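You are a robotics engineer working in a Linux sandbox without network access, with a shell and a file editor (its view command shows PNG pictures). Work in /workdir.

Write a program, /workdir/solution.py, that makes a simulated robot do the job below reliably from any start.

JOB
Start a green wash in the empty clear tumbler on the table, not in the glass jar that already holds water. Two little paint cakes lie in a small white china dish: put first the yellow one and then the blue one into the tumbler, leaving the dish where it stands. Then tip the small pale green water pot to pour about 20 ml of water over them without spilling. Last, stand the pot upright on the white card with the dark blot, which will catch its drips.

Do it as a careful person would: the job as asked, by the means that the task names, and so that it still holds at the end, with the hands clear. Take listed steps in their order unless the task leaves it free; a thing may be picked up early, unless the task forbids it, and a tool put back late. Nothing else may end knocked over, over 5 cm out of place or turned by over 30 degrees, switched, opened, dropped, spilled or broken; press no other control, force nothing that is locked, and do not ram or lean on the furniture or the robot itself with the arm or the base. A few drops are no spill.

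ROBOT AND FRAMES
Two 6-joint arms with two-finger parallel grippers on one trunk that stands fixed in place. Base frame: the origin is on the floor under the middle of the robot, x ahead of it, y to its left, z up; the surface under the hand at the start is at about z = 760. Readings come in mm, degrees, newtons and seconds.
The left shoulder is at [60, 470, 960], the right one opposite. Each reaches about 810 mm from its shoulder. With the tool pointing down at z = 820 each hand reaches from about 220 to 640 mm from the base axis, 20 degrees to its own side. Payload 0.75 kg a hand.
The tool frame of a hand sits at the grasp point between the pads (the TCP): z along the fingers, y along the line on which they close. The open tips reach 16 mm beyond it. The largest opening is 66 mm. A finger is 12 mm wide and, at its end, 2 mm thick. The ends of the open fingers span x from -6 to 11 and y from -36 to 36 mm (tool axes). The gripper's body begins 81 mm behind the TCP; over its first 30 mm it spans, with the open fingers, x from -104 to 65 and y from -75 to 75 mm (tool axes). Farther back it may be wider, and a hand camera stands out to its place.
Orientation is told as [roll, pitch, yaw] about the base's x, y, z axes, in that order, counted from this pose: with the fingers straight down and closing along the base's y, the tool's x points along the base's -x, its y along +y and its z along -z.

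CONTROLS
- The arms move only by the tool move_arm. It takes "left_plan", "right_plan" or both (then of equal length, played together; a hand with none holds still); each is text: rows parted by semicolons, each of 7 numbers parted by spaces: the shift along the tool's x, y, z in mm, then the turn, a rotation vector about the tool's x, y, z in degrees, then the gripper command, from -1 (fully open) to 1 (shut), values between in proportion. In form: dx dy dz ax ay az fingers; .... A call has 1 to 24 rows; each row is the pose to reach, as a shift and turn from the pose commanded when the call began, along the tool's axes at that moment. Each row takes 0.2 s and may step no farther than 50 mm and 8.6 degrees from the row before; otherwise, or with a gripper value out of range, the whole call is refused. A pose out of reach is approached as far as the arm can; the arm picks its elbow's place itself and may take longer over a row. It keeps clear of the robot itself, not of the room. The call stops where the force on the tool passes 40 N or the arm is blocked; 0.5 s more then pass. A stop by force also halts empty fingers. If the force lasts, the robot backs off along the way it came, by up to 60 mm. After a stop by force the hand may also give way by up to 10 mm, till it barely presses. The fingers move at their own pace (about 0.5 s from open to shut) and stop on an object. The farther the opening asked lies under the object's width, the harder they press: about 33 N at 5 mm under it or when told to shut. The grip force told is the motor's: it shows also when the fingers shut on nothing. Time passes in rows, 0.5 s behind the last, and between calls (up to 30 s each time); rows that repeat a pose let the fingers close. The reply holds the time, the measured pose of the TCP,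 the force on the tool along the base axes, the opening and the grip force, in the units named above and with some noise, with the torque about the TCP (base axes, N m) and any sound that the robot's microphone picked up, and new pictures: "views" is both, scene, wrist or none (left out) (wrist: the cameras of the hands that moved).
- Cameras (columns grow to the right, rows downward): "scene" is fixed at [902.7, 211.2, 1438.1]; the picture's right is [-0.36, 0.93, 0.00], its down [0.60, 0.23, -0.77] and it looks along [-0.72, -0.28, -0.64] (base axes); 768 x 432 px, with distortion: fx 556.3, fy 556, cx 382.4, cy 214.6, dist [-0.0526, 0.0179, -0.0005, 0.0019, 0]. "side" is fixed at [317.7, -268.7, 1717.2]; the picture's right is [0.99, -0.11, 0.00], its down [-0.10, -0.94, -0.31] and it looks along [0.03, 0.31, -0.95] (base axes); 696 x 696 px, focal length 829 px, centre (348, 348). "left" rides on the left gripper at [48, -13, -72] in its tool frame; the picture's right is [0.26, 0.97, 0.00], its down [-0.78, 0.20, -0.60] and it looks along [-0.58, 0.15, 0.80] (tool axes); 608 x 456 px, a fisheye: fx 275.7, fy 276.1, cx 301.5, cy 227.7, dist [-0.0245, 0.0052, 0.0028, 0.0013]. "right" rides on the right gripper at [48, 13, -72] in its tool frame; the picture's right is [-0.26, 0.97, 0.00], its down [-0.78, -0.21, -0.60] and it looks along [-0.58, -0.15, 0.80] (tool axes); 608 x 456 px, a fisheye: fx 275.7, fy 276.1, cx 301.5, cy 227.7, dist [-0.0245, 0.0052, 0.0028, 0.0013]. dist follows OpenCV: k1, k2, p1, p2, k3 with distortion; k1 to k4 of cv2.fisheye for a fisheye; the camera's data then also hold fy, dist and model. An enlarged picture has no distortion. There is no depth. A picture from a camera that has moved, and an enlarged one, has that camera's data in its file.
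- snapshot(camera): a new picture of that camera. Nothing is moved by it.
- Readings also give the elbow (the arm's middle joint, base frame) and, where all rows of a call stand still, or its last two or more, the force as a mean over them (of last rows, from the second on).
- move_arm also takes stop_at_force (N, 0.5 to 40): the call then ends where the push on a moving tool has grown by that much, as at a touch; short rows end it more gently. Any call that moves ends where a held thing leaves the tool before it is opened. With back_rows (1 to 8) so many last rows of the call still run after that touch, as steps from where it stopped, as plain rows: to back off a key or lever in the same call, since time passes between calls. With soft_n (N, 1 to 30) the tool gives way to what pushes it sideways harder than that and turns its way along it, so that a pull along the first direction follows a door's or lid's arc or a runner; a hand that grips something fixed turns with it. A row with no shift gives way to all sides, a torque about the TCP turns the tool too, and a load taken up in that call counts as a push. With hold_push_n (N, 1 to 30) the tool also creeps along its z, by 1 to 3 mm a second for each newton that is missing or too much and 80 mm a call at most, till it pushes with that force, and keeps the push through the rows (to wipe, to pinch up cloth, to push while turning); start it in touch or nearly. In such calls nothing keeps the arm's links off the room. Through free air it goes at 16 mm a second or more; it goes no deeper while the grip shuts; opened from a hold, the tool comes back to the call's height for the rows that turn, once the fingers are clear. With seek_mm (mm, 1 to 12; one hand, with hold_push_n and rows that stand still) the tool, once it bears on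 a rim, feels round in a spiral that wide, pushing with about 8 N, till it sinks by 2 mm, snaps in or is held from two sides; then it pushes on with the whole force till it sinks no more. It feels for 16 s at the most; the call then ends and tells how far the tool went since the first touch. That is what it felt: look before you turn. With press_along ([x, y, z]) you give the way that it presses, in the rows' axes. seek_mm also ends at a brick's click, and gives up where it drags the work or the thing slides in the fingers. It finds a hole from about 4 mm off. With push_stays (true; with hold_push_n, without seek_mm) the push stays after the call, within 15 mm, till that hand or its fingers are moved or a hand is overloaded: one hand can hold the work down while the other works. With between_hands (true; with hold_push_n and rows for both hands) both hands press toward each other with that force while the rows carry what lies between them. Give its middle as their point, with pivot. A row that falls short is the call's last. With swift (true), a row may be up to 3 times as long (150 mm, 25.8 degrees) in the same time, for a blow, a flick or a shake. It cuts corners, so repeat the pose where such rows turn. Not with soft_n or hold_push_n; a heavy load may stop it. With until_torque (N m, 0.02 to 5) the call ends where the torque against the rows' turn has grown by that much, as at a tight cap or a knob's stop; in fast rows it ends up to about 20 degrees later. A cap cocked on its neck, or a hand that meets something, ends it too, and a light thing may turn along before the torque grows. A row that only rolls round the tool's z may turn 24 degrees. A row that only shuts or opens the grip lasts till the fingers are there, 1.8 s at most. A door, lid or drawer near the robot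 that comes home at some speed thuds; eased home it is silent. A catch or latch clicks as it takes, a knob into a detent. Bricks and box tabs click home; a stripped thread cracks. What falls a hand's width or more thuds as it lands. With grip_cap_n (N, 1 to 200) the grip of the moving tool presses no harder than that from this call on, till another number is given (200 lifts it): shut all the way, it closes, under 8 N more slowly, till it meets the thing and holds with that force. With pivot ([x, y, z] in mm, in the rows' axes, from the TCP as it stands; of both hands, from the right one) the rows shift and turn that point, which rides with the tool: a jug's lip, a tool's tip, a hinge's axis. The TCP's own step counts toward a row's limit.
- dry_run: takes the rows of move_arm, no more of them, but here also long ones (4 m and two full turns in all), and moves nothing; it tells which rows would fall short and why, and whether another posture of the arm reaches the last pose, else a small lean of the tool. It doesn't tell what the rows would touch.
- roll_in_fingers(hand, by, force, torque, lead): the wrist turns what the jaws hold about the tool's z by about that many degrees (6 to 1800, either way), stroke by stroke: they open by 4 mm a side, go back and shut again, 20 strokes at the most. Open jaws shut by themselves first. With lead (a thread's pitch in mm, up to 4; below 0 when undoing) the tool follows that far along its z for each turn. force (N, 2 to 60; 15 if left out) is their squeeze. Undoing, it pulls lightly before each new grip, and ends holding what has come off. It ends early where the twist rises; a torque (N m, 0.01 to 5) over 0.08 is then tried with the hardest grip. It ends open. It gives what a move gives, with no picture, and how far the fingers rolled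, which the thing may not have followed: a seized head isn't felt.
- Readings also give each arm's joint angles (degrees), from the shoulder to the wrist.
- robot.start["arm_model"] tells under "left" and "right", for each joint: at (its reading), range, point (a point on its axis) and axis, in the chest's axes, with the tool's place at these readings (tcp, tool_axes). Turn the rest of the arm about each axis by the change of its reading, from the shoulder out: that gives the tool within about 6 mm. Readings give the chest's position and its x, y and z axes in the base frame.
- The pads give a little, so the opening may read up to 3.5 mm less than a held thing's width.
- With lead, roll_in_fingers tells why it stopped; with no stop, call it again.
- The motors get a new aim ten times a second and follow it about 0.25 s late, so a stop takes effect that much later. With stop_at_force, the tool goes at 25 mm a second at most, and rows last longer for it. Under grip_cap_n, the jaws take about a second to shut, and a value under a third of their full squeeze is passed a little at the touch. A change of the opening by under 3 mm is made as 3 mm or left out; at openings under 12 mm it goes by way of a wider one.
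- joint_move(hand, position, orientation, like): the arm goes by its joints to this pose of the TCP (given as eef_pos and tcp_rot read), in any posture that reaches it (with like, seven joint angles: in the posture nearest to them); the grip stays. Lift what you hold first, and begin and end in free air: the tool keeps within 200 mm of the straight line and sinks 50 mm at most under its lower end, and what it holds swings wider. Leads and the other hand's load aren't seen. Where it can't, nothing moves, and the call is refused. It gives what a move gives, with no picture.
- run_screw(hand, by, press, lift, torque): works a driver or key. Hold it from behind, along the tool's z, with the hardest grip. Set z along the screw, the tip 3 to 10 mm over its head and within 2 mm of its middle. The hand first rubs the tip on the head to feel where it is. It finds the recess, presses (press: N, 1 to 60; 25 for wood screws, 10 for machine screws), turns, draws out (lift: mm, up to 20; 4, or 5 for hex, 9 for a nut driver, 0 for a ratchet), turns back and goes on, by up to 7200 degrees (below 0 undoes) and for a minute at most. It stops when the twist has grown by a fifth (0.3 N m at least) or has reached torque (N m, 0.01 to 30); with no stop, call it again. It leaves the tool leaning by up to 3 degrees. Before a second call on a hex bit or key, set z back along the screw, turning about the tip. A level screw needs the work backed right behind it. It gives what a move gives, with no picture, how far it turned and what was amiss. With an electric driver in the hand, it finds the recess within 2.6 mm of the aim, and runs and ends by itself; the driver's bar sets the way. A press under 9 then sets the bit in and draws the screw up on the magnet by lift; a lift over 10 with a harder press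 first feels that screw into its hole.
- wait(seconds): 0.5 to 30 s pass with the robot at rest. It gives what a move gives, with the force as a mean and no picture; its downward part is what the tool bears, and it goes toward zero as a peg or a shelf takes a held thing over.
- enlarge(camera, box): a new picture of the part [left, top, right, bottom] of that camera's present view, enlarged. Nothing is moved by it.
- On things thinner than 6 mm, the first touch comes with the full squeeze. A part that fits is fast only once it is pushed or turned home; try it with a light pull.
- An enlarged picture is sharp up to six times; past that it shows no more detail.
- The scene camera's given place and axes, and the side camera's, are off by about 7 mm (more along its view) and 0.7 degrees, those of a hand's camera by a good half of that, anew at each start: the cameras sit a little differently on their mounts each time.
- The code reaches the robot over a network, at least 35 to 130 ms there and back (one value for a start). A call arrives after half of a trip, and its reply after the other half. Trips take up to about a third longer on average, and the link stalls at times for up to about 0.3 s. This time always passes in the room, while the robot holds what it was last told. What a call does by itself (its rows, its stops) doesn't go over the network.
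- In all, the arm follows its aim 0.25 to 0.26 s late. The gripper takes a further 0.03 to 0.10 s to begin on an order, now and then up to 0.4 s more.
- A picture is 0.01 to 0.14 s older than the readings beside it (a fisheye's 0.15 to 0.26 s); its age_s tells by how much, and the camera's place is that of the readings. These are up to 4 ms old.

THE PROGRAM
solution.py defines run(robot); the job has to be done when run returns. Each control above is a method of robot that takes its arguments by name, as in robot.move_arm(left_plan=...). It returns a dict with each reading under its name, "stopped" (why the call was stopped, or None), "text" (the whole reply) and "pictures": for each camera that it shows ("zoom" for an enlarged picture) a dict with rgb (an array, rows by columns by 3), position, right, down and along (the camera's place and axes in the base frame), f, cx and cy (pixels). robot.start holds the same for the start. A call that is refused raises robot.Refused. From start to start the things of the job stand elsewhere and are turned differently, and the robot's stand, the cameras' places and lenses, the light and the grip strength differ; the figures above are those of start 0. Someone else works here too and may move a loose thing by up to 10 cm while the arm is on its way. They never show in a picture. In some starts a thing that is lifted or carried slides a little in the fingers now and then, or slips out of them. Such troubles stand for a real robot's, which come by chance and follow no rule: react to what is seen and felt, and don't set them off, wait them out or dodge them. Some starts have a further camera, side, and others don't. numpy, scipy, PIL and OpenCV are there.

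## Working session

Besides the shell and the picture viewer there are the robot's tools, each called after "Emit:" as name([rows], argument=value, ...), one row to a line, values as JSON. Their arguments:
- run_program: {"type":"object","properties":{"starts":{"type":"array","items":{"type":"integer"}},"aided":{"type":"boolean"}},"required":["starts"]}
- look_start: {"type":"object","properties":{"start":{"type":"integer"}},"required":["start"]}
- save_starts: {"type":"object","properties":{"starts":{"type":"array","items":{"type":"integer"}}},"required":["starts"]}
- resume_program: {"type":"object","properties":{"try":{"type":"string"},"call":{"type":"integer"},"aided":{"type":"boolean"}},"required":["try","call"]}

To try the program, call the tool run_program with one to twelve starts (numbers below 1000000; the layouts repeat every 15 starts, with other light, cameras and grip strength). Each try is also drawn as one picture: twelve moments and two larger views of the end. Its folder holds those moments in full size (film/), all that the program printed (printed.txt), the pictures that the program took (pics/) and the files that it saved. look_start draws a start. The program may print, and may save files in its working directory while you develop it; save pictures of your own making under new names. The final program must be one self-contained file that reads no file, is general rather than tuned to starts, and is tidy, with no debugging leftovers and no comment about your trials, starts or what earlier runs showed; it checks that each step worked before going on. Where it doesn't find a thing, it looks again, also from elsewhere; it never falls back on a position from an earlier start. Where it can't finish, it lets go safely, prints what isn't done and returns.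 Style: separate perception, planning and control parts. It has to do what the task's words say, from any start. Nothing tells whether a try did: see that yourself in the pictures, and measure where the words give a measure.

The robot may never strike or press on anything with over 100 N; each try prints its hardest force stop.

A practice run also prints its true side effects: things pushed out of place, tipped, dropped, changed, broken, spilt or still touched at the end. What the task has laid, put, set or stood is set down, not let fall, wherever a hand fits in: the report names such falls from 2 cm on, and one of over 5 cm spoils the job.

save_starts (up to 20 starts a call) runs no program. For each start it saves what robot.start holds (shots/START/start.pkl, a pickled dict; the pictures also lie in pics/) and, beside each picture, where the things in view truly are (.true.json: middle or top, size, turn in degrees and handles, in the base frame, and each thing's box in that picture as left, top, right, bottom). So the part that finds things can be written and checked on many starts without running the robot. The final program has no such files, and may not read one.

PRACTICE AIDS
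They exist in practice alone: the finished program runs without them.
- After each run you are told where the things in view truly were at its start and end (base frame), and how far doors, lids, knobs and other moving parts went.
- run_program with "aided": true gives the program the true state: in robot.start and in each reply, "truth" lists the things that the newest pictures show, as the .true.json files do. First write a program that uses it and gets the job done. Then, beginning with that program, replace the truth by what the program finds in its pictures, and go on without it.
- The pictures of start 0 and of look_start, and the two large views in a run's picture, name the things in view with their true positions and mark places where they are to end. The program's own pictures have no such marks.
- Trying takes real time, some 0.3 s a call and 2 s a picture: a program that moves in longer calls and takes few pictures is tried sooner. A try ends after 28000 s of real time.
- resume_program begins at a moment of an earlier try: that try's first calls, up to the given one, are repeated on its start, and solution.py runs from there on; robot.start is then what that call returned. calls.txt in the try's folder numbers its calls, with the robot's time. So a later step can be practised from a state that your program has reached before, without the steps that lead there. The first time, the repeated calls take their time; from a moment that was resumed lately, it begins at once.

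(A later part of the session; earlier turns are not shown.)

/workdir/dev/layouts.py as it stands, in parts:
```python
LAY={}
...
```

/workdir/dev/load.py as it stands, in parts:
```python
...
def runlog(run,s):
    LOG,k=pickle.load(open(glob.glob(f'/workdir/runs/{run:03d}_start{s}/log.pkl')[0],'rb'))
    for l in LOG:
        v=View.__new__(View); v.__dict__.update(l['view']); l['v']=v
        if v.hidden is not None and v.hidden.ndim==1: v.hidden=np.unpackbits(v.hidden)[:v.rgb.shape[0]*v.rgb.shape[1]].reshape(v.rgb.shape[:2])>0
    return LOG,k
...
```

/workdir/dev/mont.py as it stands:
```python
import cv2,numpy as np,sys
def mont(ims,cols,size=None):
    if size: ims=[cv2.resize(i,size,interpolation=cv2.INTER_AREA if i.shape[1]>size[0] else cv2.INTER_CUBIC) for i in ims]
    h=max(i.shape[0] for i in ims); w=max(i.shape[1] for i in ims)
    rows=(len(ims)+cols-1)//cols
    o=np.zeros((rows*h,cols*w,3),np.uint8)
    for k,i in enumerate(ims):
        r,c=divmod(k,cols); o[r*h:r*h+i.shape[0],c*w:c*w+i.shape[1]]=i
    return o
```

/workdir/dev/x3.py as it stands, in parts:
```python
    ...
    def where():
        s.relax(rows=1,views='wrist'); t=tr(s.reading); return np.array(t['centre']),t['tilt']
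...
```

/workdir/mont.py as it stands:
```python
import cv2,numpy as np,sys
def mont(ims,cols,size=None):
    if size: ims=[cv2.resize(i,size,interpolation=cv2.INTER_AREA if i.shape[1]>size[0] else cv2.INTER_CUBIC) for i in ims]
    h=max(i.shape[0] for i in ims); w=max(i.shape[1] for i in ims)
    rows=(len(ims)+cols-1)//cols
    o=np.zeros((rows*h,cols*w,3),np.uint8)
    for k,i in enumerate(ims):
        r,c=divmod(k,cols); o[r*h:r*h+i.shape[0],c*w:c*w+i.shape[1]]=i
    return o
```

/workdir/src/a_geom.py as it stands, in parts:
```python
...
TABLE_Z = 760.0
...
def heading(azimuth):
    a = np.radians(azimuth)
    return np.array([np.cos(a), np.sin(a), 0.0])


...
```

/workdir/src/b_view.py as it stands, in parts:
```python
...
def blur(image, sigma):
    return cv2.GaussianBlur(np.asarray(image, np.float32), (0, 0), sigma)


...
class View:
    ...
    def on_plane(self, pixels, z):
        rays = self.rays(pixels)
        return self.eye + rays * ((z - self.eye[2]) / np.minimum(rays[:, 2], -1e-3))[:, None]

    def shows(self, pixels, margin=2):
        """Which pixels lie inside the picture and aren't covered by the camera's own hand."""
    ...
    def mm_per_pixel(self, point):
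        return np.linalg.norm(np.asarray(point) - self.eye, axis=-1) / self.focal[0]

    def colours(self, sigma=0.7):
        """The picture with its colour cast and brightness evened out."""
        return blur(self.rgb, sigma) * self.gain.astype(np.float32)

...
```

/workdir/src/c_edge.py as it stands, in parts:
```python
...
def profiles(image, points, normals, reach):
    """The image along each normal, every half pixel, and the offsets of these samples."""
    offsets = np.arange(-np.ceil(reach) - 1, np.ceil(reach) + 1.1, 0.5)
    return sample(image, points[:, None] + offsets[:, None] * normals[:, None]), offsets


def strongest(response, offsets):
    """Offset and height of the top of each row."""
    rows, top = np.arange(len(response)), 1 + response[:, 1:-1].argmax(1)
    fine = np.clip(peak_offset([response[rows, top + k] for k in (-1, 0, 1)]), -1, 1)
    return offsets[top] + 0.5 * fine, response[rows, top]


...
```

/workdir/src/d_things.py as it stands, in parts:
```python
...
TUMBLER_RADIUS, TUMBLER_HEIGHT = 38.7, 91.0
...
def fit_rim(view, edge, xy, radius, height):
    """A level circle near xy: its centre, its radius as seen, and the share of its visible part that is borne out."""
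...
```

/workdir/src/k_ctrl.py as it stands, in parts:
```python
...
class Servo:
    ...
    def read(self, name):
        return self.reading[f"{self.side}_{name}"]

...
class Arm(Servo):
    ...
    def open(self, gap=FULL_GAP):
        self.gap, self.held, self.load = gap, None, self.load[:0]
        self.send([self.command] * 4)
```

```bash
cd /workdir && cat dev/dbg.py dev/inj.py dev/load.py dev/layouts.py v/n.sh v/m.py
```

```text
import pickle,time,traceback
np.set_printoptions(suppress=True,precision=2,linewidth=200)
LOG=[];MOVES=[];NOTES=[];STAGE=['']
def keep(tag,view,**k):
    d=dict(view.__dict__); d['hidden']=None if view.hidden is None else np.packbits(view.hidden); LOG.append(dict(tag=tag,view=d,stage=STAGE[0],n=len(MOVES),**k))
def say(*a): NOTES.append(f'[{len(MOVES)}/{len(LOG)}] '+' '.join(str(np.round(x,2)) if isinstance(x,(float,np.floating,np.ndarray)) else str(x) for x in a))
def wrap(owner,name,after):
    g=globals(); f=getattr(owner,name) if owner else g[name]
    def w(*a,**k):
        r=f(*a,**k); after(r,*a,**k); return r
    setattr(owner,name,w) if owner else g.__setitem__(name,w)
_send=Servo.send
def _logged(self,commands,**o):
    b=self.joints; c0=self.command.copy(); t0=self.reading['clock']; r=_send(self,commands,**o)
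    MOVES.append(dict(side=self.side,stage=STAGE[0],before=b,c0=c0,cmds=np.array(commands),after=self.joints,t0=t0,t=self.reading['clock'],stopped=self.reading['stopped'],F=self.read('wrist_force'),gap=self.read('finger_gap'),pose=self.pose,text=self.reading['text'],truth=self.reading.get('truth')))
    if self.reading['stopped']: say('STOP',self.reading['stopped'])
    for line in self.reading['text'].split('\n'):
        if 'sound' in line or 'hear' in line: say('SOUND',line[:150])
    return r
Servo.send=_logged
wrap(Arm,'look',lambda r,a:(keep('look',r,side=a.side,located=a.located,tool=a.pose,truth=a.reading.get('truth')),a.table is not None and not a.located and say('NOT LOCATED',getattr(r,'info',0))))
wrap(Arm,'enlarge',lambda r,a,*x:keep('zoom',r,side=a.side))
wrap(Room,'fixed_views',lambda r,*x:[keep('fixed',v) for v in r])
wrap(Room,'find',lambda r,room,*v:say('find',r,room.places))
wrap(Room,'rescale',lambda r,room,v,rad:say('rescale',rad))
wrap(Arm,'shut',lambda r,a,f:say('shut',r,'tips',apply(a.pose,TIP_MIDDLE)))
wrap(Arm,'open',lambda r,a,*g:say('open',a.read('finger_gap'),'tips',apply(a.pose,TIP_MIDDLE)))
wrap(Arm,'glide',lambda r,a,*t,**k:say('glide',apply(t[-1],TIP_MIDDLE),'miss',apply(a.pose,TIP_MIDDLE)-apply(t[-1],TIP_MIDDLE),pose_gap(a.pose,t[-1])[1],'F',a.read('wrist_force')))
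wrap(None,'fit_rim',lambda r,v,e,*x:say('rim',e.__name__,*r))
wrap(None,'fit_card',lambda r,*x:say('card',*r))
wrap(None,'fit_pot',lambda r,v,g,*k:say('pot',r[0][:3,3],'tilt',tilt_of(r[0]),'sup',r[1],'from guess',(inverse(g)@r[0])[:3,3],angle_between(g[:3,2],r[0][:3,2])))
wrap(None,'water_left',lambda r,v,p:say('level',r,getattr(v,'info',0)))
wrap(None,'fit_cake',lambda r,v,c,*x:say('cake',c,None if r is None else f'{r[:3,3]} long {r[:3,0]} up {r[:3,2]}',getattr(v[0],'info',0)))
wrap(None,'paint_within',lambda r,v,c,*x:say('paint',c,r))
wrap(None,'plan_cake_grip',lambda r,*x:say('plan grip',apply(r[0],TIP_MIDDLE),'x',r[0][:3,0],'z',r[0][:3,2],r[1]))
wrap(None,'plan_release',lambda r,*x:say('plan release',apply(r,TIP_MIDDLE),'x',r[:3,0],'z',r[:3,2]))
wrap(Bench,'recover',lambda r,*x:say('RECOVERED'))
_att=Bench.attempt
def _attempt(self,step):
    STAGE[0]=step.__name__; say('=====',STAGE[0],'clock',self.arm.reading['clock'],'cpu',time.process_time()); return _att(self,step)
Bench.attempt=_attempt
wrap(None,'plan_set_down',lambda r,*x:say('plan set down',*[apply(t,TIP_MIDDLE) for t in r]))
wrap(None,'cake_spots',lambda r,v,c,n:say('spots',c,r))
wrap(Pot,'tip',lambda r,p,st,e:say('tip',st,'to',e,'got',tilt_of(p.bench.arm.pose@p.bench.arm.held),'lip',lip_of(p.bench.arm.pose@p.bench.arm.held)[0],'clock',p.bench.arm.reading['clock']))
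wrap(Pot,'pour_once',lambda r,p,l:say('POURED',p.poured,'left',p.water,'wanted',l))
_ref=Room.refresh
def _refresh(self,views):
    b=dict(self.places); _ref(self,views)
    for n in b:
        if np.any(b[n]!=self.places[n]): say('MOVED',n,b[n],self.places[n])
Room.refresh=_refresh
_init=Trouble.__init__
def _ti(self,*a): _init(self,*a); say('TROUBLE',*a)
Trouble.__init__=_ti
def dump(**k):
    pickle.dump((LOG,dict(k,moves=MOVES)),open('log.pkl','wb')); open('notes.txt','w').write('\n'.join(NOTES)+'\n')
_run=run
def run(robot):
    try: _run(robot)
    finally: dump()


# ---- fault injection for testing the recovery paths (dev only)
LAYS={0:(483,-3),1:(419,74),2:(338,45),3:(286,230),4:(539,85),5:(493,3),6:(451,80),7:(484,50),8:(370,-6),9:(400,-14),10:(407,10),11:(487,-1),12:(354,78),13:(470,67),14:(337,39)}
POTS={0:(471,-132),1:(530,-172),2:(440,-54),3:(438,167),4:(511,-57),5:(488,-94),6:(492,-29),7:(489,-167),8:(475,-142),9:(479,-122),10:(536,-143),11:(542,-132),12:(461,-47),13:(487,-86),14:(418,-74)}
INJ=dict(lay=None,done=set())
_run2=run
def run(robot):
    robot.start['pictures'].pop('side',None); _run2(robot)
_survey=Bench.survey
def survey(self):
    _survey(self); P=self.places
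    INJ['lay']=min(LAYS,key=lambda k:np.linalg.norm(P['tumbler']-LAYS[k])+np.linalg.norm(P['pot']-POTS[k])); say('LAYOUT',INJ['lay'],list(self.room.cameras))
    INJ['bench']=self
Bench.survey=survey
def drop(arm):
    say('INJECT drop at',apply(arm.pose,TIP_MIDDLE)); arm.gap=arm.read('finger_gap')+8; arm.send([arm.command]*3); arm.gap=0.0; arm.send([arm.command]*6)
_move=Arm.move
def move(self,path,pace,turn_pace):
    b=INJ.get('bench'); plan=DROPS.get(INJ['lay'])
    if b and plan and path is not None and b.in_hand==plan[0] and 'drop' not in INJ['done']:
        INJ['n']=INJ.get('n',0)+1
        if INJ['n']==plan[1]:
            INJ['done'].add('drop'); k=max(2,int(len(path)*plan[2])); _move(self,path[:k],pace,turn_pace); drop(self); path=path[min(k,len(path)-1):]
    _move(self,path,pace,turn_pace)
Arm.move=move
# layout: (thing, which move while held, how far along it)
DROPS={1:('yellow cake',3,0.4),2:('blue cake',1,1.0),6:('yellow cake',2,0.5),7:('blue cake',3,0.5),12:('yellow cake',4,0.9),13:('pot',2,0.5),10:('yellow cake',3,0.8)}
_foa=Cakes.for_other_arm
Cakes.for_other_arm=lambda self:(self.bench.arm.side=='left') if INJ['lay'] in(9,) else _foa(self)
_po=pouring_options
def pouring_options(model,*a): return [] if INJ['lay']==11 and model.shoulder[1]<0 else _po(model,*a)
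_so=standing_options
def standing_options(model,held,foot,places):
    return [] if INJ['lay']==4 and model.shoulder[1]>0 and np.linalg.norm(foot[:2]-places['card'])<3 else _so(model,held,foot,places)
import sys,time,pickle,glob,os
sys.path.insert(0,'/workdir/dev')
from mont import mont
for _f in sorted(glob.glob('/workdir/src/*.py')): exec(compile(open(_f).read(),_f,'exec'))
np.set_printoptions(suppress=True,precision=2,linewidth=200)
STARTS=[0,3,7,12,14,19,20,26]
def rpose(r,h): return pose(r[h+'_eef_pos'],Rotation.from_euler('xyz',r[h+'_tcp_rot'],degrees=True).as_matrix()@TOOL_DOWN)
def getlog(s):
    L=pickle.load(open(f'/workdir/runs/007_start{s}/log.pkl','rb'))
    for l in L: l['v']=View(l['pic'])
    return L
def located(s):
    f=f'/workdir/v/loc{s}.pkl'; L=getlog(s)
    if not os.path.exists(f):
        for l in L:
            if not l['zoom']: l['v'].balance()
        t=time.time()
        hands=[[l['v'] for l in L if l['cam']==h and l['tag'] in('survey','start')][::-1] for h in('left','right')]
        M,placed=map_table([l['v'] for l in L if l['tag']=='clear'],hands); print(s,'map',len(placed),'of',6+sum(l['tag']=='clear' for l in L),round(time.time()-t,1))
        for k,l in enumerate(L):
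            v=l['v']
            if l['tag'].endswith('w'):
                ref=hands[l['cam']=='right'][0]; v.pose=v.told@inverse(ref.told)@ref.pose
                t=time.time();ok=M.locate(v); ok or print('   ',l['tag'],ok,getattr(v,'info',0),round(time.time()-t,1))
            if l['zoom']: p=L[k-1]['v']; v.pose=p.pose@inverse(p.told)@v.told; v.gain=p.gain
        pickle.dump([(l['v'].pose,l['v'].gain) for l in L],open(f,'wb'))
    for l,(p,g) in zip(L,pickle.load(open(f,'rb'))): l['v'].pose=p; l['v'].gain=g
    return L
def gettruth(s): return {t['name']:t for t in pickle.load(open(f'/workdir/runs/007_start{s}/log.pkl','rb'))[0]['read']['truth']}
from plot import plot
def runlog(run,s):
    LOG,k=pickle.load(open(glob.glob(f'/workdir/runs/{run:03d}_start{s}/log.pkl')[0],'rb'))
    for l in LOG:
        v=View.__new__(View); v.__dict__.update(l['view']); l['v']=v
        if v.hidden is not None and v.hidden.ndim==1: v.hidden=np.unpackbits(v.hidden)[:v.rgb.shape[0]*v.rgb.shape[1]].reshape(v.rgb.shape[:2])>0
    return LOG,k
def show(ims,cols,size=None): cv2.imwrite('/workdir/v/a.png',mont(ims,cols,size)[...,::-1])
LAY={}
for _s in range(15):
    import json
    _t={}
    for _f in glob.glob(f'/workdir/shots/{_s}/pics/*.true.json'):
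        for _o in json.load(open(_f))['things']: _t[_o['name']]=np.array(_o['centre'][:2])
    LAY[_s]=dict(dish=_t['china tinting dish'],tumbler=_t['spare rinsing glass'],pot=_t['celadon water pot'],card=_t['blotted card'])
ST=pickle.load(open('/workdir/shots/0/start.pkl','rb')); KIN={h:Linkage(ST,h) for h in('left','right')}
def cakes(d): return pose(on_table(d,8)+[-5,1,0],turn([0,0,90])),pose(on_table(d,16.1)+[5.4,-10.3,0],turn([0,10,0])@turn([0,0,88]))
#!/bin/bash
# brief notes of a run: v/n.sh RUN [start]
for d in /workdir/runs/$1_start${2:-*}; do echo "$(basename $d) $(grep -E "level|POURED|TROUBLE|MOVED|STOP|SOUND|NOT LOC|INJECT" $d/notes.txt | sed 's/np.float..//g; s/ (array.*//; s/ wanted.*//' | cut -c1-80 | head -${3:-16} | tr '\n' ';')"; done
exec(open('/workdir/dev/load.py').read())
run,s=int(sys.argv[1]),int(sys.argv[2]); L,k=runlog(run,s)
idx=[int(a) for a in sys.argv[4:]]; cols=int(sys.argv[3]); w=min(608,1400//cols)
show([L[i]['v'].rgb for i in idx],cols,(w,w*3//4) if L[idx[0]]['tag']=='look' else (w,w))
print([(i,L[i]['tag']) for i in idx])
```

```bash
cd /workdir && awk '/===== pour/,0' runs/037_start26/notes.txt | cut -c1-190 | head -90
```

```text
[98/43] ===== pour clock 243.8 cpu 72.4
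[101/46] pot [ 543.5  -129.59  760.  ] tilt 0.0 sup 0.81 from guess [ 0.54 -0.78  0.  ] 0.0
[101/46] level 33.79 (array([27.66,  0.  , -0.01]), 31, 31, np.float64(0.03))
[104/49] pot [ 543.94 -129.46  760.  ] tilt 0.0 sup 0.95 from guess [0.44 0.13 0.  ] 0.0
[105/49] glide [ 546.57 -119.67  822.22] miss [-1.2  -0.43 -0.7 ] 0.45 F [3.9, 1.2, 4.7]
[106/51] pot [ 543.52 -130.06  760.  ] tilt 0.0 sup 0.97 from guess [-0.42 -0.6   0.  ] 0.0
[107/51] glide [ 546.15 -120.27  777.22] miss [-0.59  0.04 -0.18] 0.21 F [-13.5, -6.4, 5.4]
[108/51] shut 46.2 tips [ 547.67 -120.21  777.42]
[109/51] glide [ 547.67 -120.21  815.42] miss [-1.16  0.55 -3.25] 0.36 F [15.6, 7.2, -9.9]
[110/54] pot [ 542.28 -129.    794.75] tilt 0.85 sup 0.84 from guess [ 0.54 -1.02  0.82] 0.86
[110/54] plan set down [ 546.18 -119.95  896.86] [369.08  10.25 896.45] [369.08  10.25 776.45]
[111/54] glide [ 546.18 -119.95  896.86] miss [ 1.92  0.57 -1.17] 0.42 F [-0.9, 0.2, -9.5]
[113/54] glide [369.08  10.25 896.45] miss [1.37 0.69 5.06] 0.8 F [-0.5, -1.1, -7.7]
[115/55] glide [369.08  10.25 782.45] miss [-0.6  -0.01 -0.29] 0.18 F [-3.8, -3.7, 4.4]
[116/55] glide [369.08  10.25 774.45] miss [0.12 0.41 4.64] 0.27 F [-9.0, -11.3, 9.9]
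[117/55] open 65.9 tips [369.95   9.8  775.7 ]
[119/55] open 65.9 tips [369.59   9.79 883.48]
[119/55] TROUBLE the tumbler is out of reach with this grip
[121/55] open 65.9 tips [369.8    9.14 883.11]
[121/55] RECOVERED
[124/58] pot [369.64  -0.38 760.  ] tilt 0.0 sup 0.91 from guess [-0.43 -0.85  0.  ] 0.0
[124/58] level 33.79 (array([27.71, -0.  ,  0.  ]), 30, 30, np.float64(0.05))
[127/61] pot [368.76  -0.92 760.  ] tilt 0.0 sup 0.97 from guess [-0.89 -0.54  0.  ] 0.0
[128/61] glide [368.98 -11.05 822.22] miss [ 0.14  1.34 -3.41] 0.42 F [-0.2, -0.5, 5.0]
[129/63] pot [368.78  -0.48 760.  ] tilt 0.0 sup 0.94 from guess [0.03 0.44 0.  ] 0.0
[130/63] glide [369.01 -10.61 777.22] miss [-1.63  0.22 -1.01] 0.4 F [-0.2, -0.1, 5.5]
[131/63] glide [369.01 -10.61 777.22] miss [ 0.98 -0.12 -0.15] 0.45 F [2.6, -2.6, -7.8]
[132/63] shut 46.0 tips [370.77 -11.16 777.8 ]
[133/63] glide [370.77 -11.16 815.8 ] miss [ 0.03  0.87 -2.89] 0.47 F [8.4, -8.1, -9.4]
[134/66] pot [370.23  -0.91 796.18] tilt 0.05 sup 0.9 from guess [1.64 1.29 0.83] 0.13
[136/69] pot [456.43  72.47 795.36] tilt 9.19 sup 0.79 from guess [ 2.13 -0.3  -5.  ] 8.92
[137/69] glide [462.35  67.7  871.42] miss [ 0.03 -0.93  0.7 ] 0.21 F [15.8, -12.7, -4.8]
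[137/69] tip (np.float64(-62.94489133688295), 1, 0.08) to 0 got 0.13 lip [457.6   96.78 906.35] clock 356.5
[138/70] rim dark_line [487.57   0.28] 38.83 0.86
[138/71] pot [461.6   76.21 853.64] tilt 1.19 sup 0.85 from guess [0.07 0.61 0.22] 0.18
[139/71] glide [506.13 -12.56 884.2 ] miss [-1.25  0.03 -3.68] 0.38 F [1.5, -1.6, 3.0]
[139/71] tip (np.float64(-62.94489133688295), 1, 0.08) to 42.3 got 41.93 lip [472.7    3.14 895.77] clock 364.4
[140/72] rim dark_line [488.1    1.25] 38.68 1.0
[140/73] pot [524.9   -8.58 866.97] tilt 40.22 sup 0.92 from guess [ 1.05  0.03 -1.27] 4.35
[142/73] glide [497.55 -17.25 879.23] miss [ 0.54 -0.05 -1.57] 0.38 F [21.7, -20.5, -2.7]
[142/73] tip (np.float64(-62.94489133688295), 1, 0.08) to 78.12 got 61.38 lip [482.1   13.54 885.05] clock 373.9
[143/75] pot [509.4  -38.16 878.7 ] tilt 61.49 sup 0.91 from guess [-0.09 -0.34 -0.2 ] 0.4
[146/75] glide [462.83  67.19 871.84] miss [-0.   -0.12  3.18] 0.32 F [15.6, -14.5, -2.9]
[146/75] tip (np.float64(-62.94489133688295), 1, 0.08) to 0 got 0.2 lip [447.74  95.5  908.8 ] clock 392.1
[147/77] pot [457.57  77.3  854.51] tilt 1.28 sup 0.89 from guess [ 0.76 -0.65  0.05] 0.07
[147/77] level 26.61 (array([22.76, -0.01,  0.  ]), 24, 24, np.float64(0.03))
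[147/77] POURED 7.18 left 26.61 wanted 20.0
[148/80] pot [457.91  77.66 855.06] tilt 1.14 sup 0.94 from guess [-0.29  0.85  0.21] 0.11
[148/80] plan set down [462.09  67.36 900.95] [372.81 -10.23 900.74] [372.81 -10.23 780.74]
[149/80] glide [462.09  67.36 900.95] miss [ 0.7  -0.12  0.84] 0.2 F [-1.2, -0.1, -10.8]
[150/80] glide [372.81 -10.23 900.74] miss [-0.83 -1.02  0.69] 0.22 F [-10.5, 14.8, -1.4]
[152/81] glide [372.81 -10.23 786.74] miss [-2.04  3.16 -0.3 ] 0.26 F [-2.2, 2.6, 3.6]
[153/81] glide [372.81 -10.23 786.74] miss [ 0.65 -0.06  0.93] 0.23 F [-10.5, 14.2, 3.0]
[154/81] glide [372.81 -10.23 778.74] miss [0.2  0.27 2.57] 0.23 F [2.5, -1.5, 8.0]
[155/81] open 65.9 tips [372.24  -9.56 779.6 ]
[157/81] open 65.9 tips [373.71 -11.1  884.65]
[157/81] TROUBLE the tumbler is out of reach with this grip
[159/81] open 65.9 tips [373.95 -11.18 885.04]
[159/81] RECOVERED
[162/84] pot [368.89   0.82 760.  ] tilt 0.0 sup 0.9 from guess [-1.3   0.63  0.  ] 0.0
[162/84] level 27.11 (array([23.1 , -0.01, -0.01]), 33, 33, np.float64(0.05))
[165/87] pot [368.31   0.63 760.  ] tilt 0.0 sup 0.99 from guess [-0.58 -0.19  0.  ] 0.0
[166/87] glide [368.55  -9.5  822.22] miss [-1.46  1.57 -2.35] 0.65 F [-1.9, 2.2, 4.6]
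[167/89] pot [368.58   0.89 760.  ] tilt 0.0 sup 0.91 from guess [0.27 0.26 0.  ] 0.0
[168/89] glide [368.81  -9.25 777.22] miss [ 2.   -1.67  1.77] 0.8 F [-8.1, 7.3, 5.4]
[169/89] glide [368.81  -9.25 777.22] miss [-1.54  0.25 -0.8 ] 0.47 F [3.0, -3.1, -2.0]
[170/89] glide [368.81  -9.25 777.22] miss [-1.02 -0.01 -0.71] 0.19 F [8.2, -7.6, -2.1]
[171/89] shut 47.0 tips [368.14  -8.32 775.86]
[172/89] glide [368.14  -8.32 813.86] miss [ 0.95  0.34 -2.95] 0.27 F [9.8, -11.0, -10.3]
[173/92] pot [368.85   1.26 795.18] tilt 0.15 sup 0.89 from guess [ 0.65 -1.16 -0.01] 0.25
[175/95] pot [459.55  76.62 799.49] tilt 0.35 sup 0.95 from guess [-0.58  0.38  0.13] 0.72
[176/95] glide [462.45  68.   867.4 ] miss [ 0.5  -1.12 -0.  ] 0.11 F [0.3, 0.8, -9.3]
[176/95] tip (np.float64(-62.8884867276253), 1, 0.24) to 0 got 0.1 lip [455.31  54.   906.48] clock 462.9
[177/96] rim dark_line [487.72  -0.44] 38.73 0.82
[177/97] pot [460.15  76.28 851.81] tilt 0.3 sup 0.96 from guess [-0.1  -0.05  0.02] 0.07
[179/97] glide [513.43 -16.42 883.74] miss [-0.76  0.44 -1.65] 0.19 F [1.5, -3.9, 4.3]
[179/97] tip (np.float64(-62.8884867276253), 1, 0.24) to 63.25 got 63.12 lip [473.43   3.62 883.76] clock 471.4
[180/98] rim dark_line [487.64   0.91] 38.73 1.0
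[180/99] pot [527.37 -12.64 875.16] tilt 62.6 sup 0.87 from guess [0.06 0.34 0.1 ] 0.1
[181/99] glide [506.83 -17.51 883.61] miss [-1.39 -0.94 -0.96] 0.36 F [7.4, -7.5, -7.5]
[181/99] tip (np.float64(-62.8884867276253), 1, 0.24) to 88.0 got 87.77 lip [474.06   6.92 869.22] clock 476.2
[182/101] pot [519.01 -20.46 890.81] tilt 87.12 sup 0.69 from guess [-0.09 -0.47 -0.18] 0.48
[184/101] glide [462.04  67.6  867.49] miss [-0.43  0.26  0.93] 0.04 F [10.4, -7.7, -7.4]
[184/101] tip (np.float64(-62.8884867276253), 1, 0.24) to 0 got 0.02 lip [470.63  92.02 907.43] clock 489.9
[185/103] pot [463.31  78.03 854.2 ] tilt 1.35 sup 0.93 from guess [0.04 0.27 0.22] 0.41
[185/103] level 6.77 (array([ 9.08,  0.34, -0.25]), 54, 54, np.float64(0.02))
[185/103] POURED 27.52 left 6.77 wanted 12.82
[185/103] ===== put_on_card clock 490.9 cpu 115.41
[186/106] pot [463.34  78.19 854.26] tilt 1.34 sup 0.92 from guess [-0.09  0.12 -0.12] 0.08
[186/106] plan set down [466.88  69.38 870.27] [372.41  -8.81 813.78] [372.41  -8.81 775.78]
```

```bash
cd /workdir && awk '/===== pour/,0' runs/037_start18/notes.txt | cut -c1-190 | head -120
```

```text
[85/43] ===== pour clock 218.5 cpu 70.72
[87/46] pot [440.31 163.77 760.  ] tilt 0.0 sup 0.88 from guess [-0.79  1.07  0.  ] 0.0
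[87/46] level 35.68 (array([28.97,  0.  ,  0.  ]), 29, 29, np.float64(0.03))
[89/49] pot [440.13 163.99 760.  ] tilt 0.0 sup 0.97 from guess [-0.19  0.21  0.  ] 0.0
[90/49] glide [431.98 157.95 822.22] miss [-1.68  2.03 -1.84] 0.24 F [-2.7, 1.8, 5.2]
[91/51] pot [440.06 163.8  760.  ] tilt 0.0 sup 0.9 from guess [-0.06 -0.19  0.  ] 0.0
[92/51] glide [431.92 157.76 777.22] miss [0.48 0.86 1.02] 0.08 F [-14.3, 7.1, 6.0]
[93/51] shut 45.9 tips [433.21 157.8  777.94]
[94/51] glide [433.21 157.8  815.94] miss [ 0.82 -0.19 -1.42] 0.13 F [-1.1, -0.1, -9.6]
[95/54] pot [441.43 161.49 763.34] tilt 2.43 sup 0.86 from guess [  1.1    0.99 -33.44] 2.21
[95/54] plan set down [433.99 157.24 850.01] [424.66  77.27 849.65] [424.66  77.27 811.65]
[96/54] glide [433.99 157.24 850.01] miss [ 1.   -0.2  -1.73] 0.32 F [1.3, -0.7, -9.4]
[97/54] glide [424.66  77.27 849.65] miss [ 0.38  0.   -1.26] 0.39 F [-26.2, 17.0, 1.2]
[99/55] glide [424.66  77.27 817.65] miss [-1.57  0.5  -0.53] 0.41 F [1.0, 1.0, 3.5]
[100/55] glide [424.66  77.27 817.65] miss [-0.43 -0.63 -0.36] 0.25 F [-26.0, 16.9, 1.8]
[101/55] glide [424.66  77.27 809.65] miss [-0.29 -0.33  2.12] 0.12 F [-23.5, 15.8, 5.2]
[102/55] open 61.9 tips [425.54  75.54 810.06]
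[104/55] open 66.1 tips [427.12  73.28 884.82]
[104/55] TROUBLE the tumbler is out of reach with this grip
[106/55] open 66.1 tips [427.22  73.27 885.12]
[106/55] RECOVERED
[108/58] pot [429.94  76.4  760.  ] tilt 0.0 sup 0.88 from guess [ 0.3  -3.29  0.  ] 0.0
[108/58] level 35.54 (array([28.9,  0. ,  0. ]), 30, 30, np.float64(0.04))
[110/61] pot [429.65  76.48 760.  ] tilt 0.0 sup 0.97 from guess [-0.29  0.08  0.  ] 0.0
[111/61] glide [422.42  69.37 822.22] miss [-0.7   0.61 -0.79] 0.35 F [4.9, -3.3, 4.5]
[112/63] pot [429.66  76.42 760.  ] tilt 0.0 sup 0.95 from guess [ 0.01 -0.06  0.  ] 0.0
[113/63] glide [422.43  69.31 777.22] miss [ 0.34 -0.37  1.66] 0.2 F [-10.7, 8.5, 5.7]
[114/63] glide [422.43  69.31 777.22] miss [ 0.47 -0.08  0.33] 0.3 F [-5.2, 3.9, 3.2]
[115/63] shut 46.5 tips [422.79  69.12 777.38]
[116/63] glide [422.79  69.12 815.38] miss [-0.51  0.93 -3.32] 0.44 F [-1.0, 1.1, -9.6]
[117/66] pot [429.37  77.21 793.97] tilt 0.96 sup 0.79 from guess [ 0.31 -0.59 -0.65] 0.71
[119/69] pot [353.4  273.96 802.4 ] tilt 1.5 sup 0.8 from guess [-0.12  0.46  0.32] 0.16
[120/69] glide [344.55 271.77 868.41] miss [ 1.54 -0.73  0.89] 0.18 F [-0.3, -0.4, -10.9]
[120/69] tip (np.float64(-135.09109056024036), 1, 0.08) to 0 got 0.14 lip [334.34 288.07 906.53] clock 322.2
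[121/70] rim dark_line [288.23 226.85] 38.41 0.58
[121/71] pot [353.02 279.51 851.01] tilt 0.94 sup 0.77 from guess [-0.16 -0.16 -0.11] 0.52
[122/71] glide [286.12 201.22 883.97] miss [-1.09  0.89 -1.18] 0.37 F [4.2, -1.2, 4.4]
[122/71] tip (np.float64(-135.09109056024036), 1, 0.08) to 40.82 got 40.5 lip [283.04 241.07 899.25] clock 328.8
[123/72] rim dark_line [288.06 227.12] 38.68 0.38
[123/72] TROUBLE the tumbler is not made out
[124/72] glide [344.36 271.58 868.61] miss [ 1.18 -0.72  1.46] 0.58 F [-12.4, 2.3, 2.0]
[124/72] tip (np.float64(-135.09109056024036), 1, 0.08) to 0 got 0.42 lip [336.06 291.86 906.99] clock 335.9
[125/72] RECOVERED
[126/75] pot [353.19 277.25 852.48] tilt 0.43 sup 0.78 from guess [0.02 0.14 0.1 ] 0.06
[128/78] pot [350.68 277.66 800.53] tilt 0.86 sup 0.78 from guess [ 0.16  0.   -0.15] 0.34
[129/78] glide [344.11 271.95 868.6 ] miss [ 1.23 -0.03 -0.19] 0.37 F [-0.8, 0.6, -10.2]
[129/78] tip (np.float64(-134.91960459789829), 1, 0.08) to 0 got 0.2 lip [343.55 259.85 905.45] clock 346.6
[130/79] rim dark_line [288.15 226.61] 38.59 0.62
[130/80] pot [353.16 280.26 850.56] tilt 0.99 sup 0.77 from guess [-0.34  0.02  0.03] 0.42
[131/80] glide [285.99 201.12 883.85] miss [-0.86  0.66 -0.59] 0.4 F [1.7, 1.6, 4.6]
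[131/80] tip (np.float64(-134.91960459789829), 1, 0.08) to 40.82 got 40.48 lip [282.99 240.54 899.87] clock 353.4
[132/81] rim dark_line [288.11 227.11] 38.69 0.4
[132/81] TROUBLE the tumbler is not made out
[133/81] glide [343.91 271.52 868.64] miss [ 0.14 -1.35  0.95] 0.5 F [-11.9, 2.2, 2.0]
[133/81] tip (np.float64(-134.91960459789829), 1, 0.08) to 0 got 0.42 lip [336.85 293.35 906.47] clock 360.0
[134/81] RECOVERED
[135/83] plan set down [343.88 269.86 870.14] [395.62 202.37 815.86] [395.62 202.37 777.86]
[136/83] glide [343.88 269.86 870.14] miss [-0.08  0.08 -0.  ] 0.1 F [2.4, -1.0, -2.1]
[137/83] glide [395.62 202.37 815.86] miss [ 0.51  0.63 -0.66] 0.42 F [-14.4, 5.1, 2.1]
[139/84] glide [395.62 202.37 783.86] miss [ 0.06  0.01 -0.19] 0.09 F [-11.7, 6.5, 5.8]
[140/84] glide [395.62 202.37 775.86] miss [-1.09 -2.1   5.44] 0.6 F [-5.1, 1.8, 12.2]
[141/84] open 65.8 tips [395.55 200.77 776.78]
[143/84] open 65.8 tips [396.25 200.99 882.56]
[157/91] find [] {'dish': array([377.34, 347.14]), 'tumbler': array([288., 227.]), 'card': array([310.9 ,  27.49]), 'pot': array([401.88, 207.01])}
[159/94] pot [404.47 206.89 760.  ] tilt 0.0 sup 0.81 from guess [ 2.59 -0.12  0.  ] 0.0
[159/94] level 35.39 (array([28.83,  0.  ,  0.  ]), 30, 30, np.float64(0.06))
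[161/97] pot [404.33 206.94 760.  ] tilt 0.0 sup 0.99 from guess [-0.15  0.04  0.  ] 0.0
[162/97] glide [395.54 201.88 822.22] miss [-2.24  0.31 -0.81] 0.28 F [1.0, 0.4, 4.2]
[163/99] pot [404.39 206.97 760.  ] tilt 0.0 sup 0.96 from guess [0.06 0.04 0.  ] 0.0
[164/99] glide [395.6  201.92 777.22] miss [-0.   0.6  0.5] 0.23 F [-13.8, 6.1, 5.5]
[165/99] shut 46.8 tips [396.97 201.94 777.79]
[166/99] glide [396.97 201.94 815.79] miss [ 0.8   0.23 -1.82] 0.14 F [-1.9, 0.8, -9.8]
[167/102] pot [406.36 206.89 795.54] tilt 0.32 sup 0.88 from guess [-0.1   0.18 -0.36] 0.55
[169/105] pot [358.72 266.91 798.03] tilt 0.53 sup 0.8 from guess [-0.02  0.28  0.37] 0.21
[170/105] glide [350.19 264.17 868.45] miss [ 1.71 -0.89  0.56] 0.41 F [-0.9, -0.3, -10.7]
[170/105] tip (np.float64(-143.20310992315277), 1, 0.08) to 0 got 0.06 lip [340.7  278.7  906.22] clock 451.2
[171/106] rim dark_line [288.5  227.27] 38.28 0.6
[171/107] pot [360.19 270.04 851.41] tilt 0.92 sup 0.79 from guess [-0.28 -0.14 -0.03] 0.53
[172/107] glide [283.3  202.35 883.86] miss [-1.22  1.02 -0.16] 0.24 F [-0.5, -1.4, 4.0]
[172/107] tip (np.float64(-143.20310992315277), 1, 0.08) to 40.94 got 40.71 lip [285.23 242.06 900.13] clock 457.7
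[173/108] rim dark_line [288.01 227.05] 38.69 0.44
[173/109] pot [294.69 189.13 870.57] tilt 39.92 sup 0.92 from guess [-0.55 -0.09 -3.2 ] 1.87
[174/109] glide [273.5  209.32 879.42] miss [-0.56  1.27 -2.14] 0.57 F [4.4, -2.9, 1.6]
[174/109] tip (np.float64(-143.20310992315277), 1, 0.08) to 75.39 got 75.11 lip [293.51 240.95 874.37] clock 464.6
[175/111] pot [268.28 186.49 880.29] tilt 75.92 sup 0.76 from guess [-0.17  0.47 -0.22] 0.54
[177/111] glide [348.95 263.51 871.69] miss [0.26 0.02 1.03] 0.23 F [-13.2, 2.6, 1.3]
[177/111] tip (np.float64(-143.20310992315277), 1, 0.08) to 0 got 0.2 lip [342.67 284.5  906.63] clock 479.1
[178/113] pot [357.1  271.33 850.66] tilt 0.14 sup 0.51 from guess [ 0.71 -1.03 -1.38] 0.37
[178/113] level 15.73 (array([15.26, -1.59,  0.45]), 52, 52, np.float64(0.05))
[178/113] POURED 19.66 left 15.73 wanted 20.0
[178/113] ===== put_on_card clock 480.1 cpu 136.57
[179/116] pot [356.57 271.2  850.61] tilt 0.37 sup 0.5 from guess [ 0.33 -0.22 -0.14] 0.49
[182/118] card [304.9   27.49] 27 0.66
[182/119] pot [309.8   30.37 795.05] tilt 0.63 sup 0.59 from guess [ 1.11  0.07 -0.06] 1.36
[183/119] glide [298.18  20.87 798.46] miss [-0.72  1.07 -0.56] 0.45 F [2.5, -1.5, 4.8]
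[184/121] card [304.9   27.49] 27 0.71
[184/122] pot [304.74  27.62 776.72] tilt 0.52 sup 0.57 from guess [-0.17  0.18  0.25] 0.09
[185/122] glide [297.93  20.96 789.22] miss [-0.22 -0.03 -0.84] 0.11 F [0.7, -2.5, 4.7]
[186/122] glide [297.93  20.96 781.22] miss [ 0.69 -1.14  0.96] 0.15 F [-5.7, 8.0, 6.3]
[187/122] open 65.8 tips [299.12  19.41 781.98]
[190/125] pot [309.39  26.8  760.  ] tilt 0.0 sup 0.86 from guess [3.8  0.41 0.  ] 0.0
[190/125] card [304.9   27.49] 27 0.7
[190/125] ===== withdraw clock 511.2 cpu 144.77
[192/125] open 65.8 tips [287.36  75.42 878.18]
[192/125] RECOVERED
```

```bash
cd /workdir && python3 v/m.py 37 18 3 70 72 81 108 71 109
```

```text
[(70, 'zoom'), (72, 'look'), (81, 'look'), (108, 'zoom'), (71, 'look'), (109, 'look')]
```

View /workdir/v/a.png

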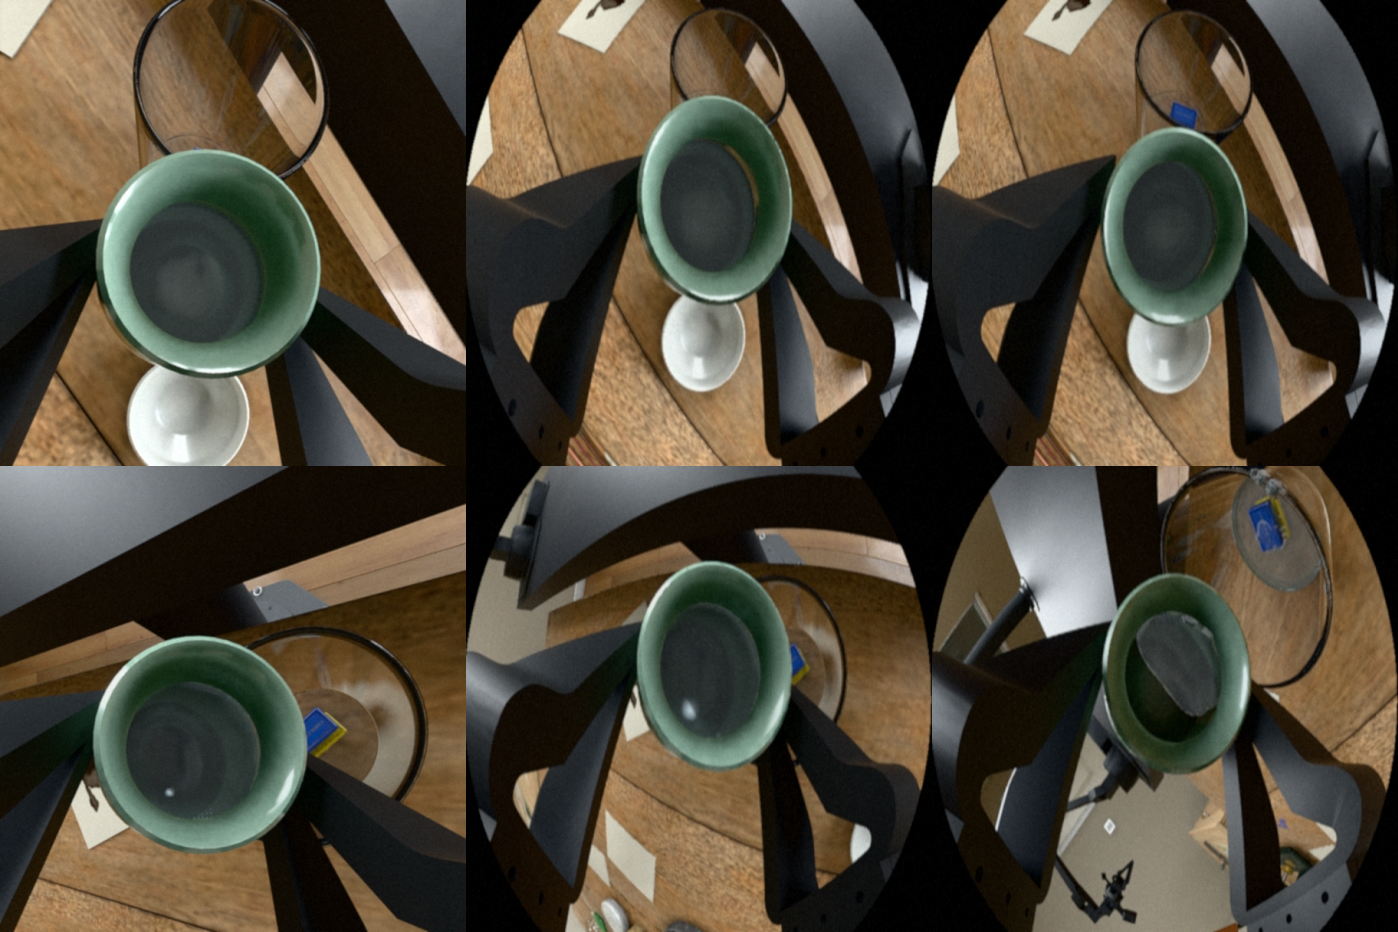

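```bash
cd /workdir && cat v/t22.py; ls runs | tail -30; du -sh runs; df -h /workdir | tail -1
```

```text
exec(open('/workdir/dev/load.py').read())
exec(open('/workdir/dev/layouts.py').read())
rng=np.random.default_rng(0)
T=[];F=[]
for run,s in [(35,0),(35,3),(35,14),(35,20),(30,1),(30,8)]:
    L,k=runlog(run,s)
    P=LAY[s%15]['tumbler']
    for i,l in enumerate(L):
        if l['tag']!='look' or not l['located']: continue
        v=l['v']
        if np.linalg.norm(l['tool'][:2,3]-P)>130: continue
        xy,r,sup=fit_rim(v,dark_line,P,TUMBLER_RADIUS,TUMBLER_HEIGHT)
        T.append((sup,run,s,i,np.round(xy-P,1),round(r,1)))
        for t in range(8):
            g=P+heading(rng.uniform(0,360))[:2]*rng.uniform(18,90)
            xy,r,sup=fit_rim(v,dark_line,g,TUMBLER_RADIUS,TUMBLER_HEIGHT)
            if np.linalg.norm(xy-P)>7: F.append((sup,run,s,i,np.round(xy-P,1),round(r,1)))
T.sort(key=lambda x:x[0]);F.sort(key=lambda x:-x[0])
print(len(T),len(F))
for t in T[:22]: print(t)
print()
for t in F[:8]: print(t)
L,k=runlog(35,3); show([L[67]['v'].rgb],1,(912,684))
033_start8
034_start8
035_start0
035_start14
035_start20
035_start3
036_start1
036_start10
036_start11
036_start13
036_start14
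036_start2
036_start26
036_start3
036_start4
036_start5
036_start6
036_start9
037_start16
037_start17
037_start18
037_start19
037_start21
037_start22
037_start24
037_start25
037_start26
037_start27
037_start28
037_start29
5.7G	runs
/dev/vda        252G  7.4G   74G  10% /
```

```bash
cd /workdir && cat > v/t30.py <<'EOF'
exec(open('/workdir/dev/load.py').read())
exec(open('/workdir/dev/layouts.py').read())
def mk(dim):
    def dl(view, pixels, normals, reach):
        half = max(1.0, 1.2 / view.mm_per_pixel(view.on_plane(pixels[:1], TABLE_Z + TUMBLER_HEIGHT)[0]))
        grey = blur(np.log(view.colours().mean(2) + 10), 0.7 * half)
        aside = int(round(4 * half))
        values, offsets = profiles(grey, pixels, normals, reach + aside / 2)
        ground = np.minimum(values[:, :-2 * aside], values[:, 2 * aside:])
        offset, depth = strongest(ground - values[:, aside:-aside], offsets[aside:-aside])
        g=ground.max(1)
        if dim is None: return pixels + offset[:, None] * normals, depth > 0.08, view.shows(pixels) & (g > np.log(65))
        clear=depth>np.where(g>np.log(65),0.08,dim)
        return pixels + offset[:, None] * normals, clear, view.shows(pixels) & ((g > np.log(65))|clear)
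    return dl
E={'old':mk(None),'.08':mk(.08),'.15':mk(.15),'.25':mk(.25)}
rng=np.random.default_rng(0)
T=[];F=[]
for run,s in [(35,0),(35,3),(35,14),(37,18),(36,3),(36,4),(37,19),(37,17)]:
    L,k=runlog(run,s)
    P=LAY[s%15]['tumbler']
    if run==37 and s==18: P=np.array([288,227.])
    for i,l in enumerate(L):
        if l['tag']!='look' or not l['located']: continue
        v=l['v']
        if np.linalg.norm(l['tool'][:2,3]-P)>110 or l['tool'][2,3]<860: continue
        r=[fit_rim(v,e,P,TUMBLER_RADIUS,TUMBLER_HEIGHT) for e in E.values()]
        T.append(([round(x[2],2) for x in r],run,s,i,np.round(r[0][0]-P,1),np.round(r[2][0]-P,1)))
        for t in range(6):
            g=P+heading(rng.uniform(0,360))[:2]*rng.uniform(18,90)
            r=[fit_rim(v,e,g,TUMBLER_RADIUS,TUMBLER_HEIGHT) for e in E.values()]
            F.append([x[2] if np.linalg.norm(x[0]-P)>7 else 0 for x in r])
T.sort(key=lambda x:x[0][0]);F=np.array(F)
print(len(T),len(F))
for t in T[:25]: print([float(a) for a in t[0]],*t[1:])
print(np.sort(F,0)[::-1][:6])
EOF
python3 v/t30.py
```

```text
109 654
[0.38, 0.87, 0.87, 0.67] 37 18 71 [0.  0.1] [-0.   0.1]
[0.4, 0.89, 0.89, 0.69] 37 18 80 [0.1 0.1] [-0.1  0.1]
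[0.44, 0.82, 0.82, 0.76] 37 18 107 [0. 0.] [0. 0.]
[0.44, 1.0, 0.98, 0.87] 36 3 69 [-3.  -0.4] [-2.5 -0.1]
[0.49, 0.75, 0.67, 0.49] 37 18 72 [ 0.4 -0. ] [-1.7 -1.1]
[0.49, 0.71, 0.69, 0.67] 37 18 81 [-0.1 -0.3] [-1.8 -1.1]
[0.54, 0.54, 0.54, 0.54] 36 4 87 [ 0.3 -3.9] [ 0.3 -3.9]
[0.56, 0.58, 0.58, 0.56] 37 18 69 [ 0.2 -0.1] [ 0.2 -0.2]
[0.6, 0.58, 0.62, 0.64] 37 18 105 [0.5 0.3] [0.4 0.1]
[0.6, 0.45, 0.51, 0.55] 37 18 111 [0.5 0.3] [0.5 0.1]
[0.61, 0.61, 0.61, 0.61] 37 17 28 [ 1.3 -1.5] [ 1.3 -1.5]
[0.61, 0.61, 0.61, 0.61] 37 17 71 [-0.1 -0.1] [-0.1 -0.1]
[0.61, 0.6, 0.61, 0.61] 37 17 73 [-0.2 -0. ] [-0.2 -0. ]
[0.62, 0.58, 0.62, 0.62] 37 18 78 [ 0.2 -0.4] [ 0.1 -0.4]
[0.64, 0.51, 0.53, 0.57] 35 3 68 [-1.9 -0.5] [-1.9 -0.4]
[0.64, 0.57, 0.57, 0.59] 35 3 89 [-2.9 -1.8] [-2.3 -0.2]
[0.64, 0.56, 0.56, 0.58] 35 3 107 [-1.9 -0.1] [-2.  -0.8]
[0.64, 0.64, 0.64, 0.64] 35 14 31 [-1.5  1.1] [-1.5  1.1]
[0.64, 0.52, 0.54, 0.59] 37 18 113 [0.5 0.1] [ 0.5 -0.1]
[0.65, 0.54, 0.55, 0.56] 35 3 67 [-1.9 -0.6] [-1.9 -0.5]
[0.65, 0.56, 0.55, 0.59] 35 3 108 [-1.9 -0.3] [-2.  -0.8]
[0.65, 0.57, 0.62, 0.6] 36 3 67 [-2.3 -0.2] [-2.3 -0.3]
[0.67, 0.65, 0.65, 0.65] 35 14 34 [-1.5  0.9] [-1.5  0.9]
[0.67, 0.68, 0.68, 0.68] 35 14 36 [-1.5  1.6] [-1.5  1.7]
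[0.68, 0.67, 0.66, 0.67] 37 17 65 [-0.1 -0.1] [-0.1 -0.1]
[[0.38 0.38 0.38 0.38]
 [0.36 0.36 0.36 0.36]
 [0.36 0.36 0.36 0.36]
 [0.3  0.35 0.3  0.3 ]
 [0.27 0.31 0.27 0.27]
 [0.27 0.3  0.27 0.27]]
```

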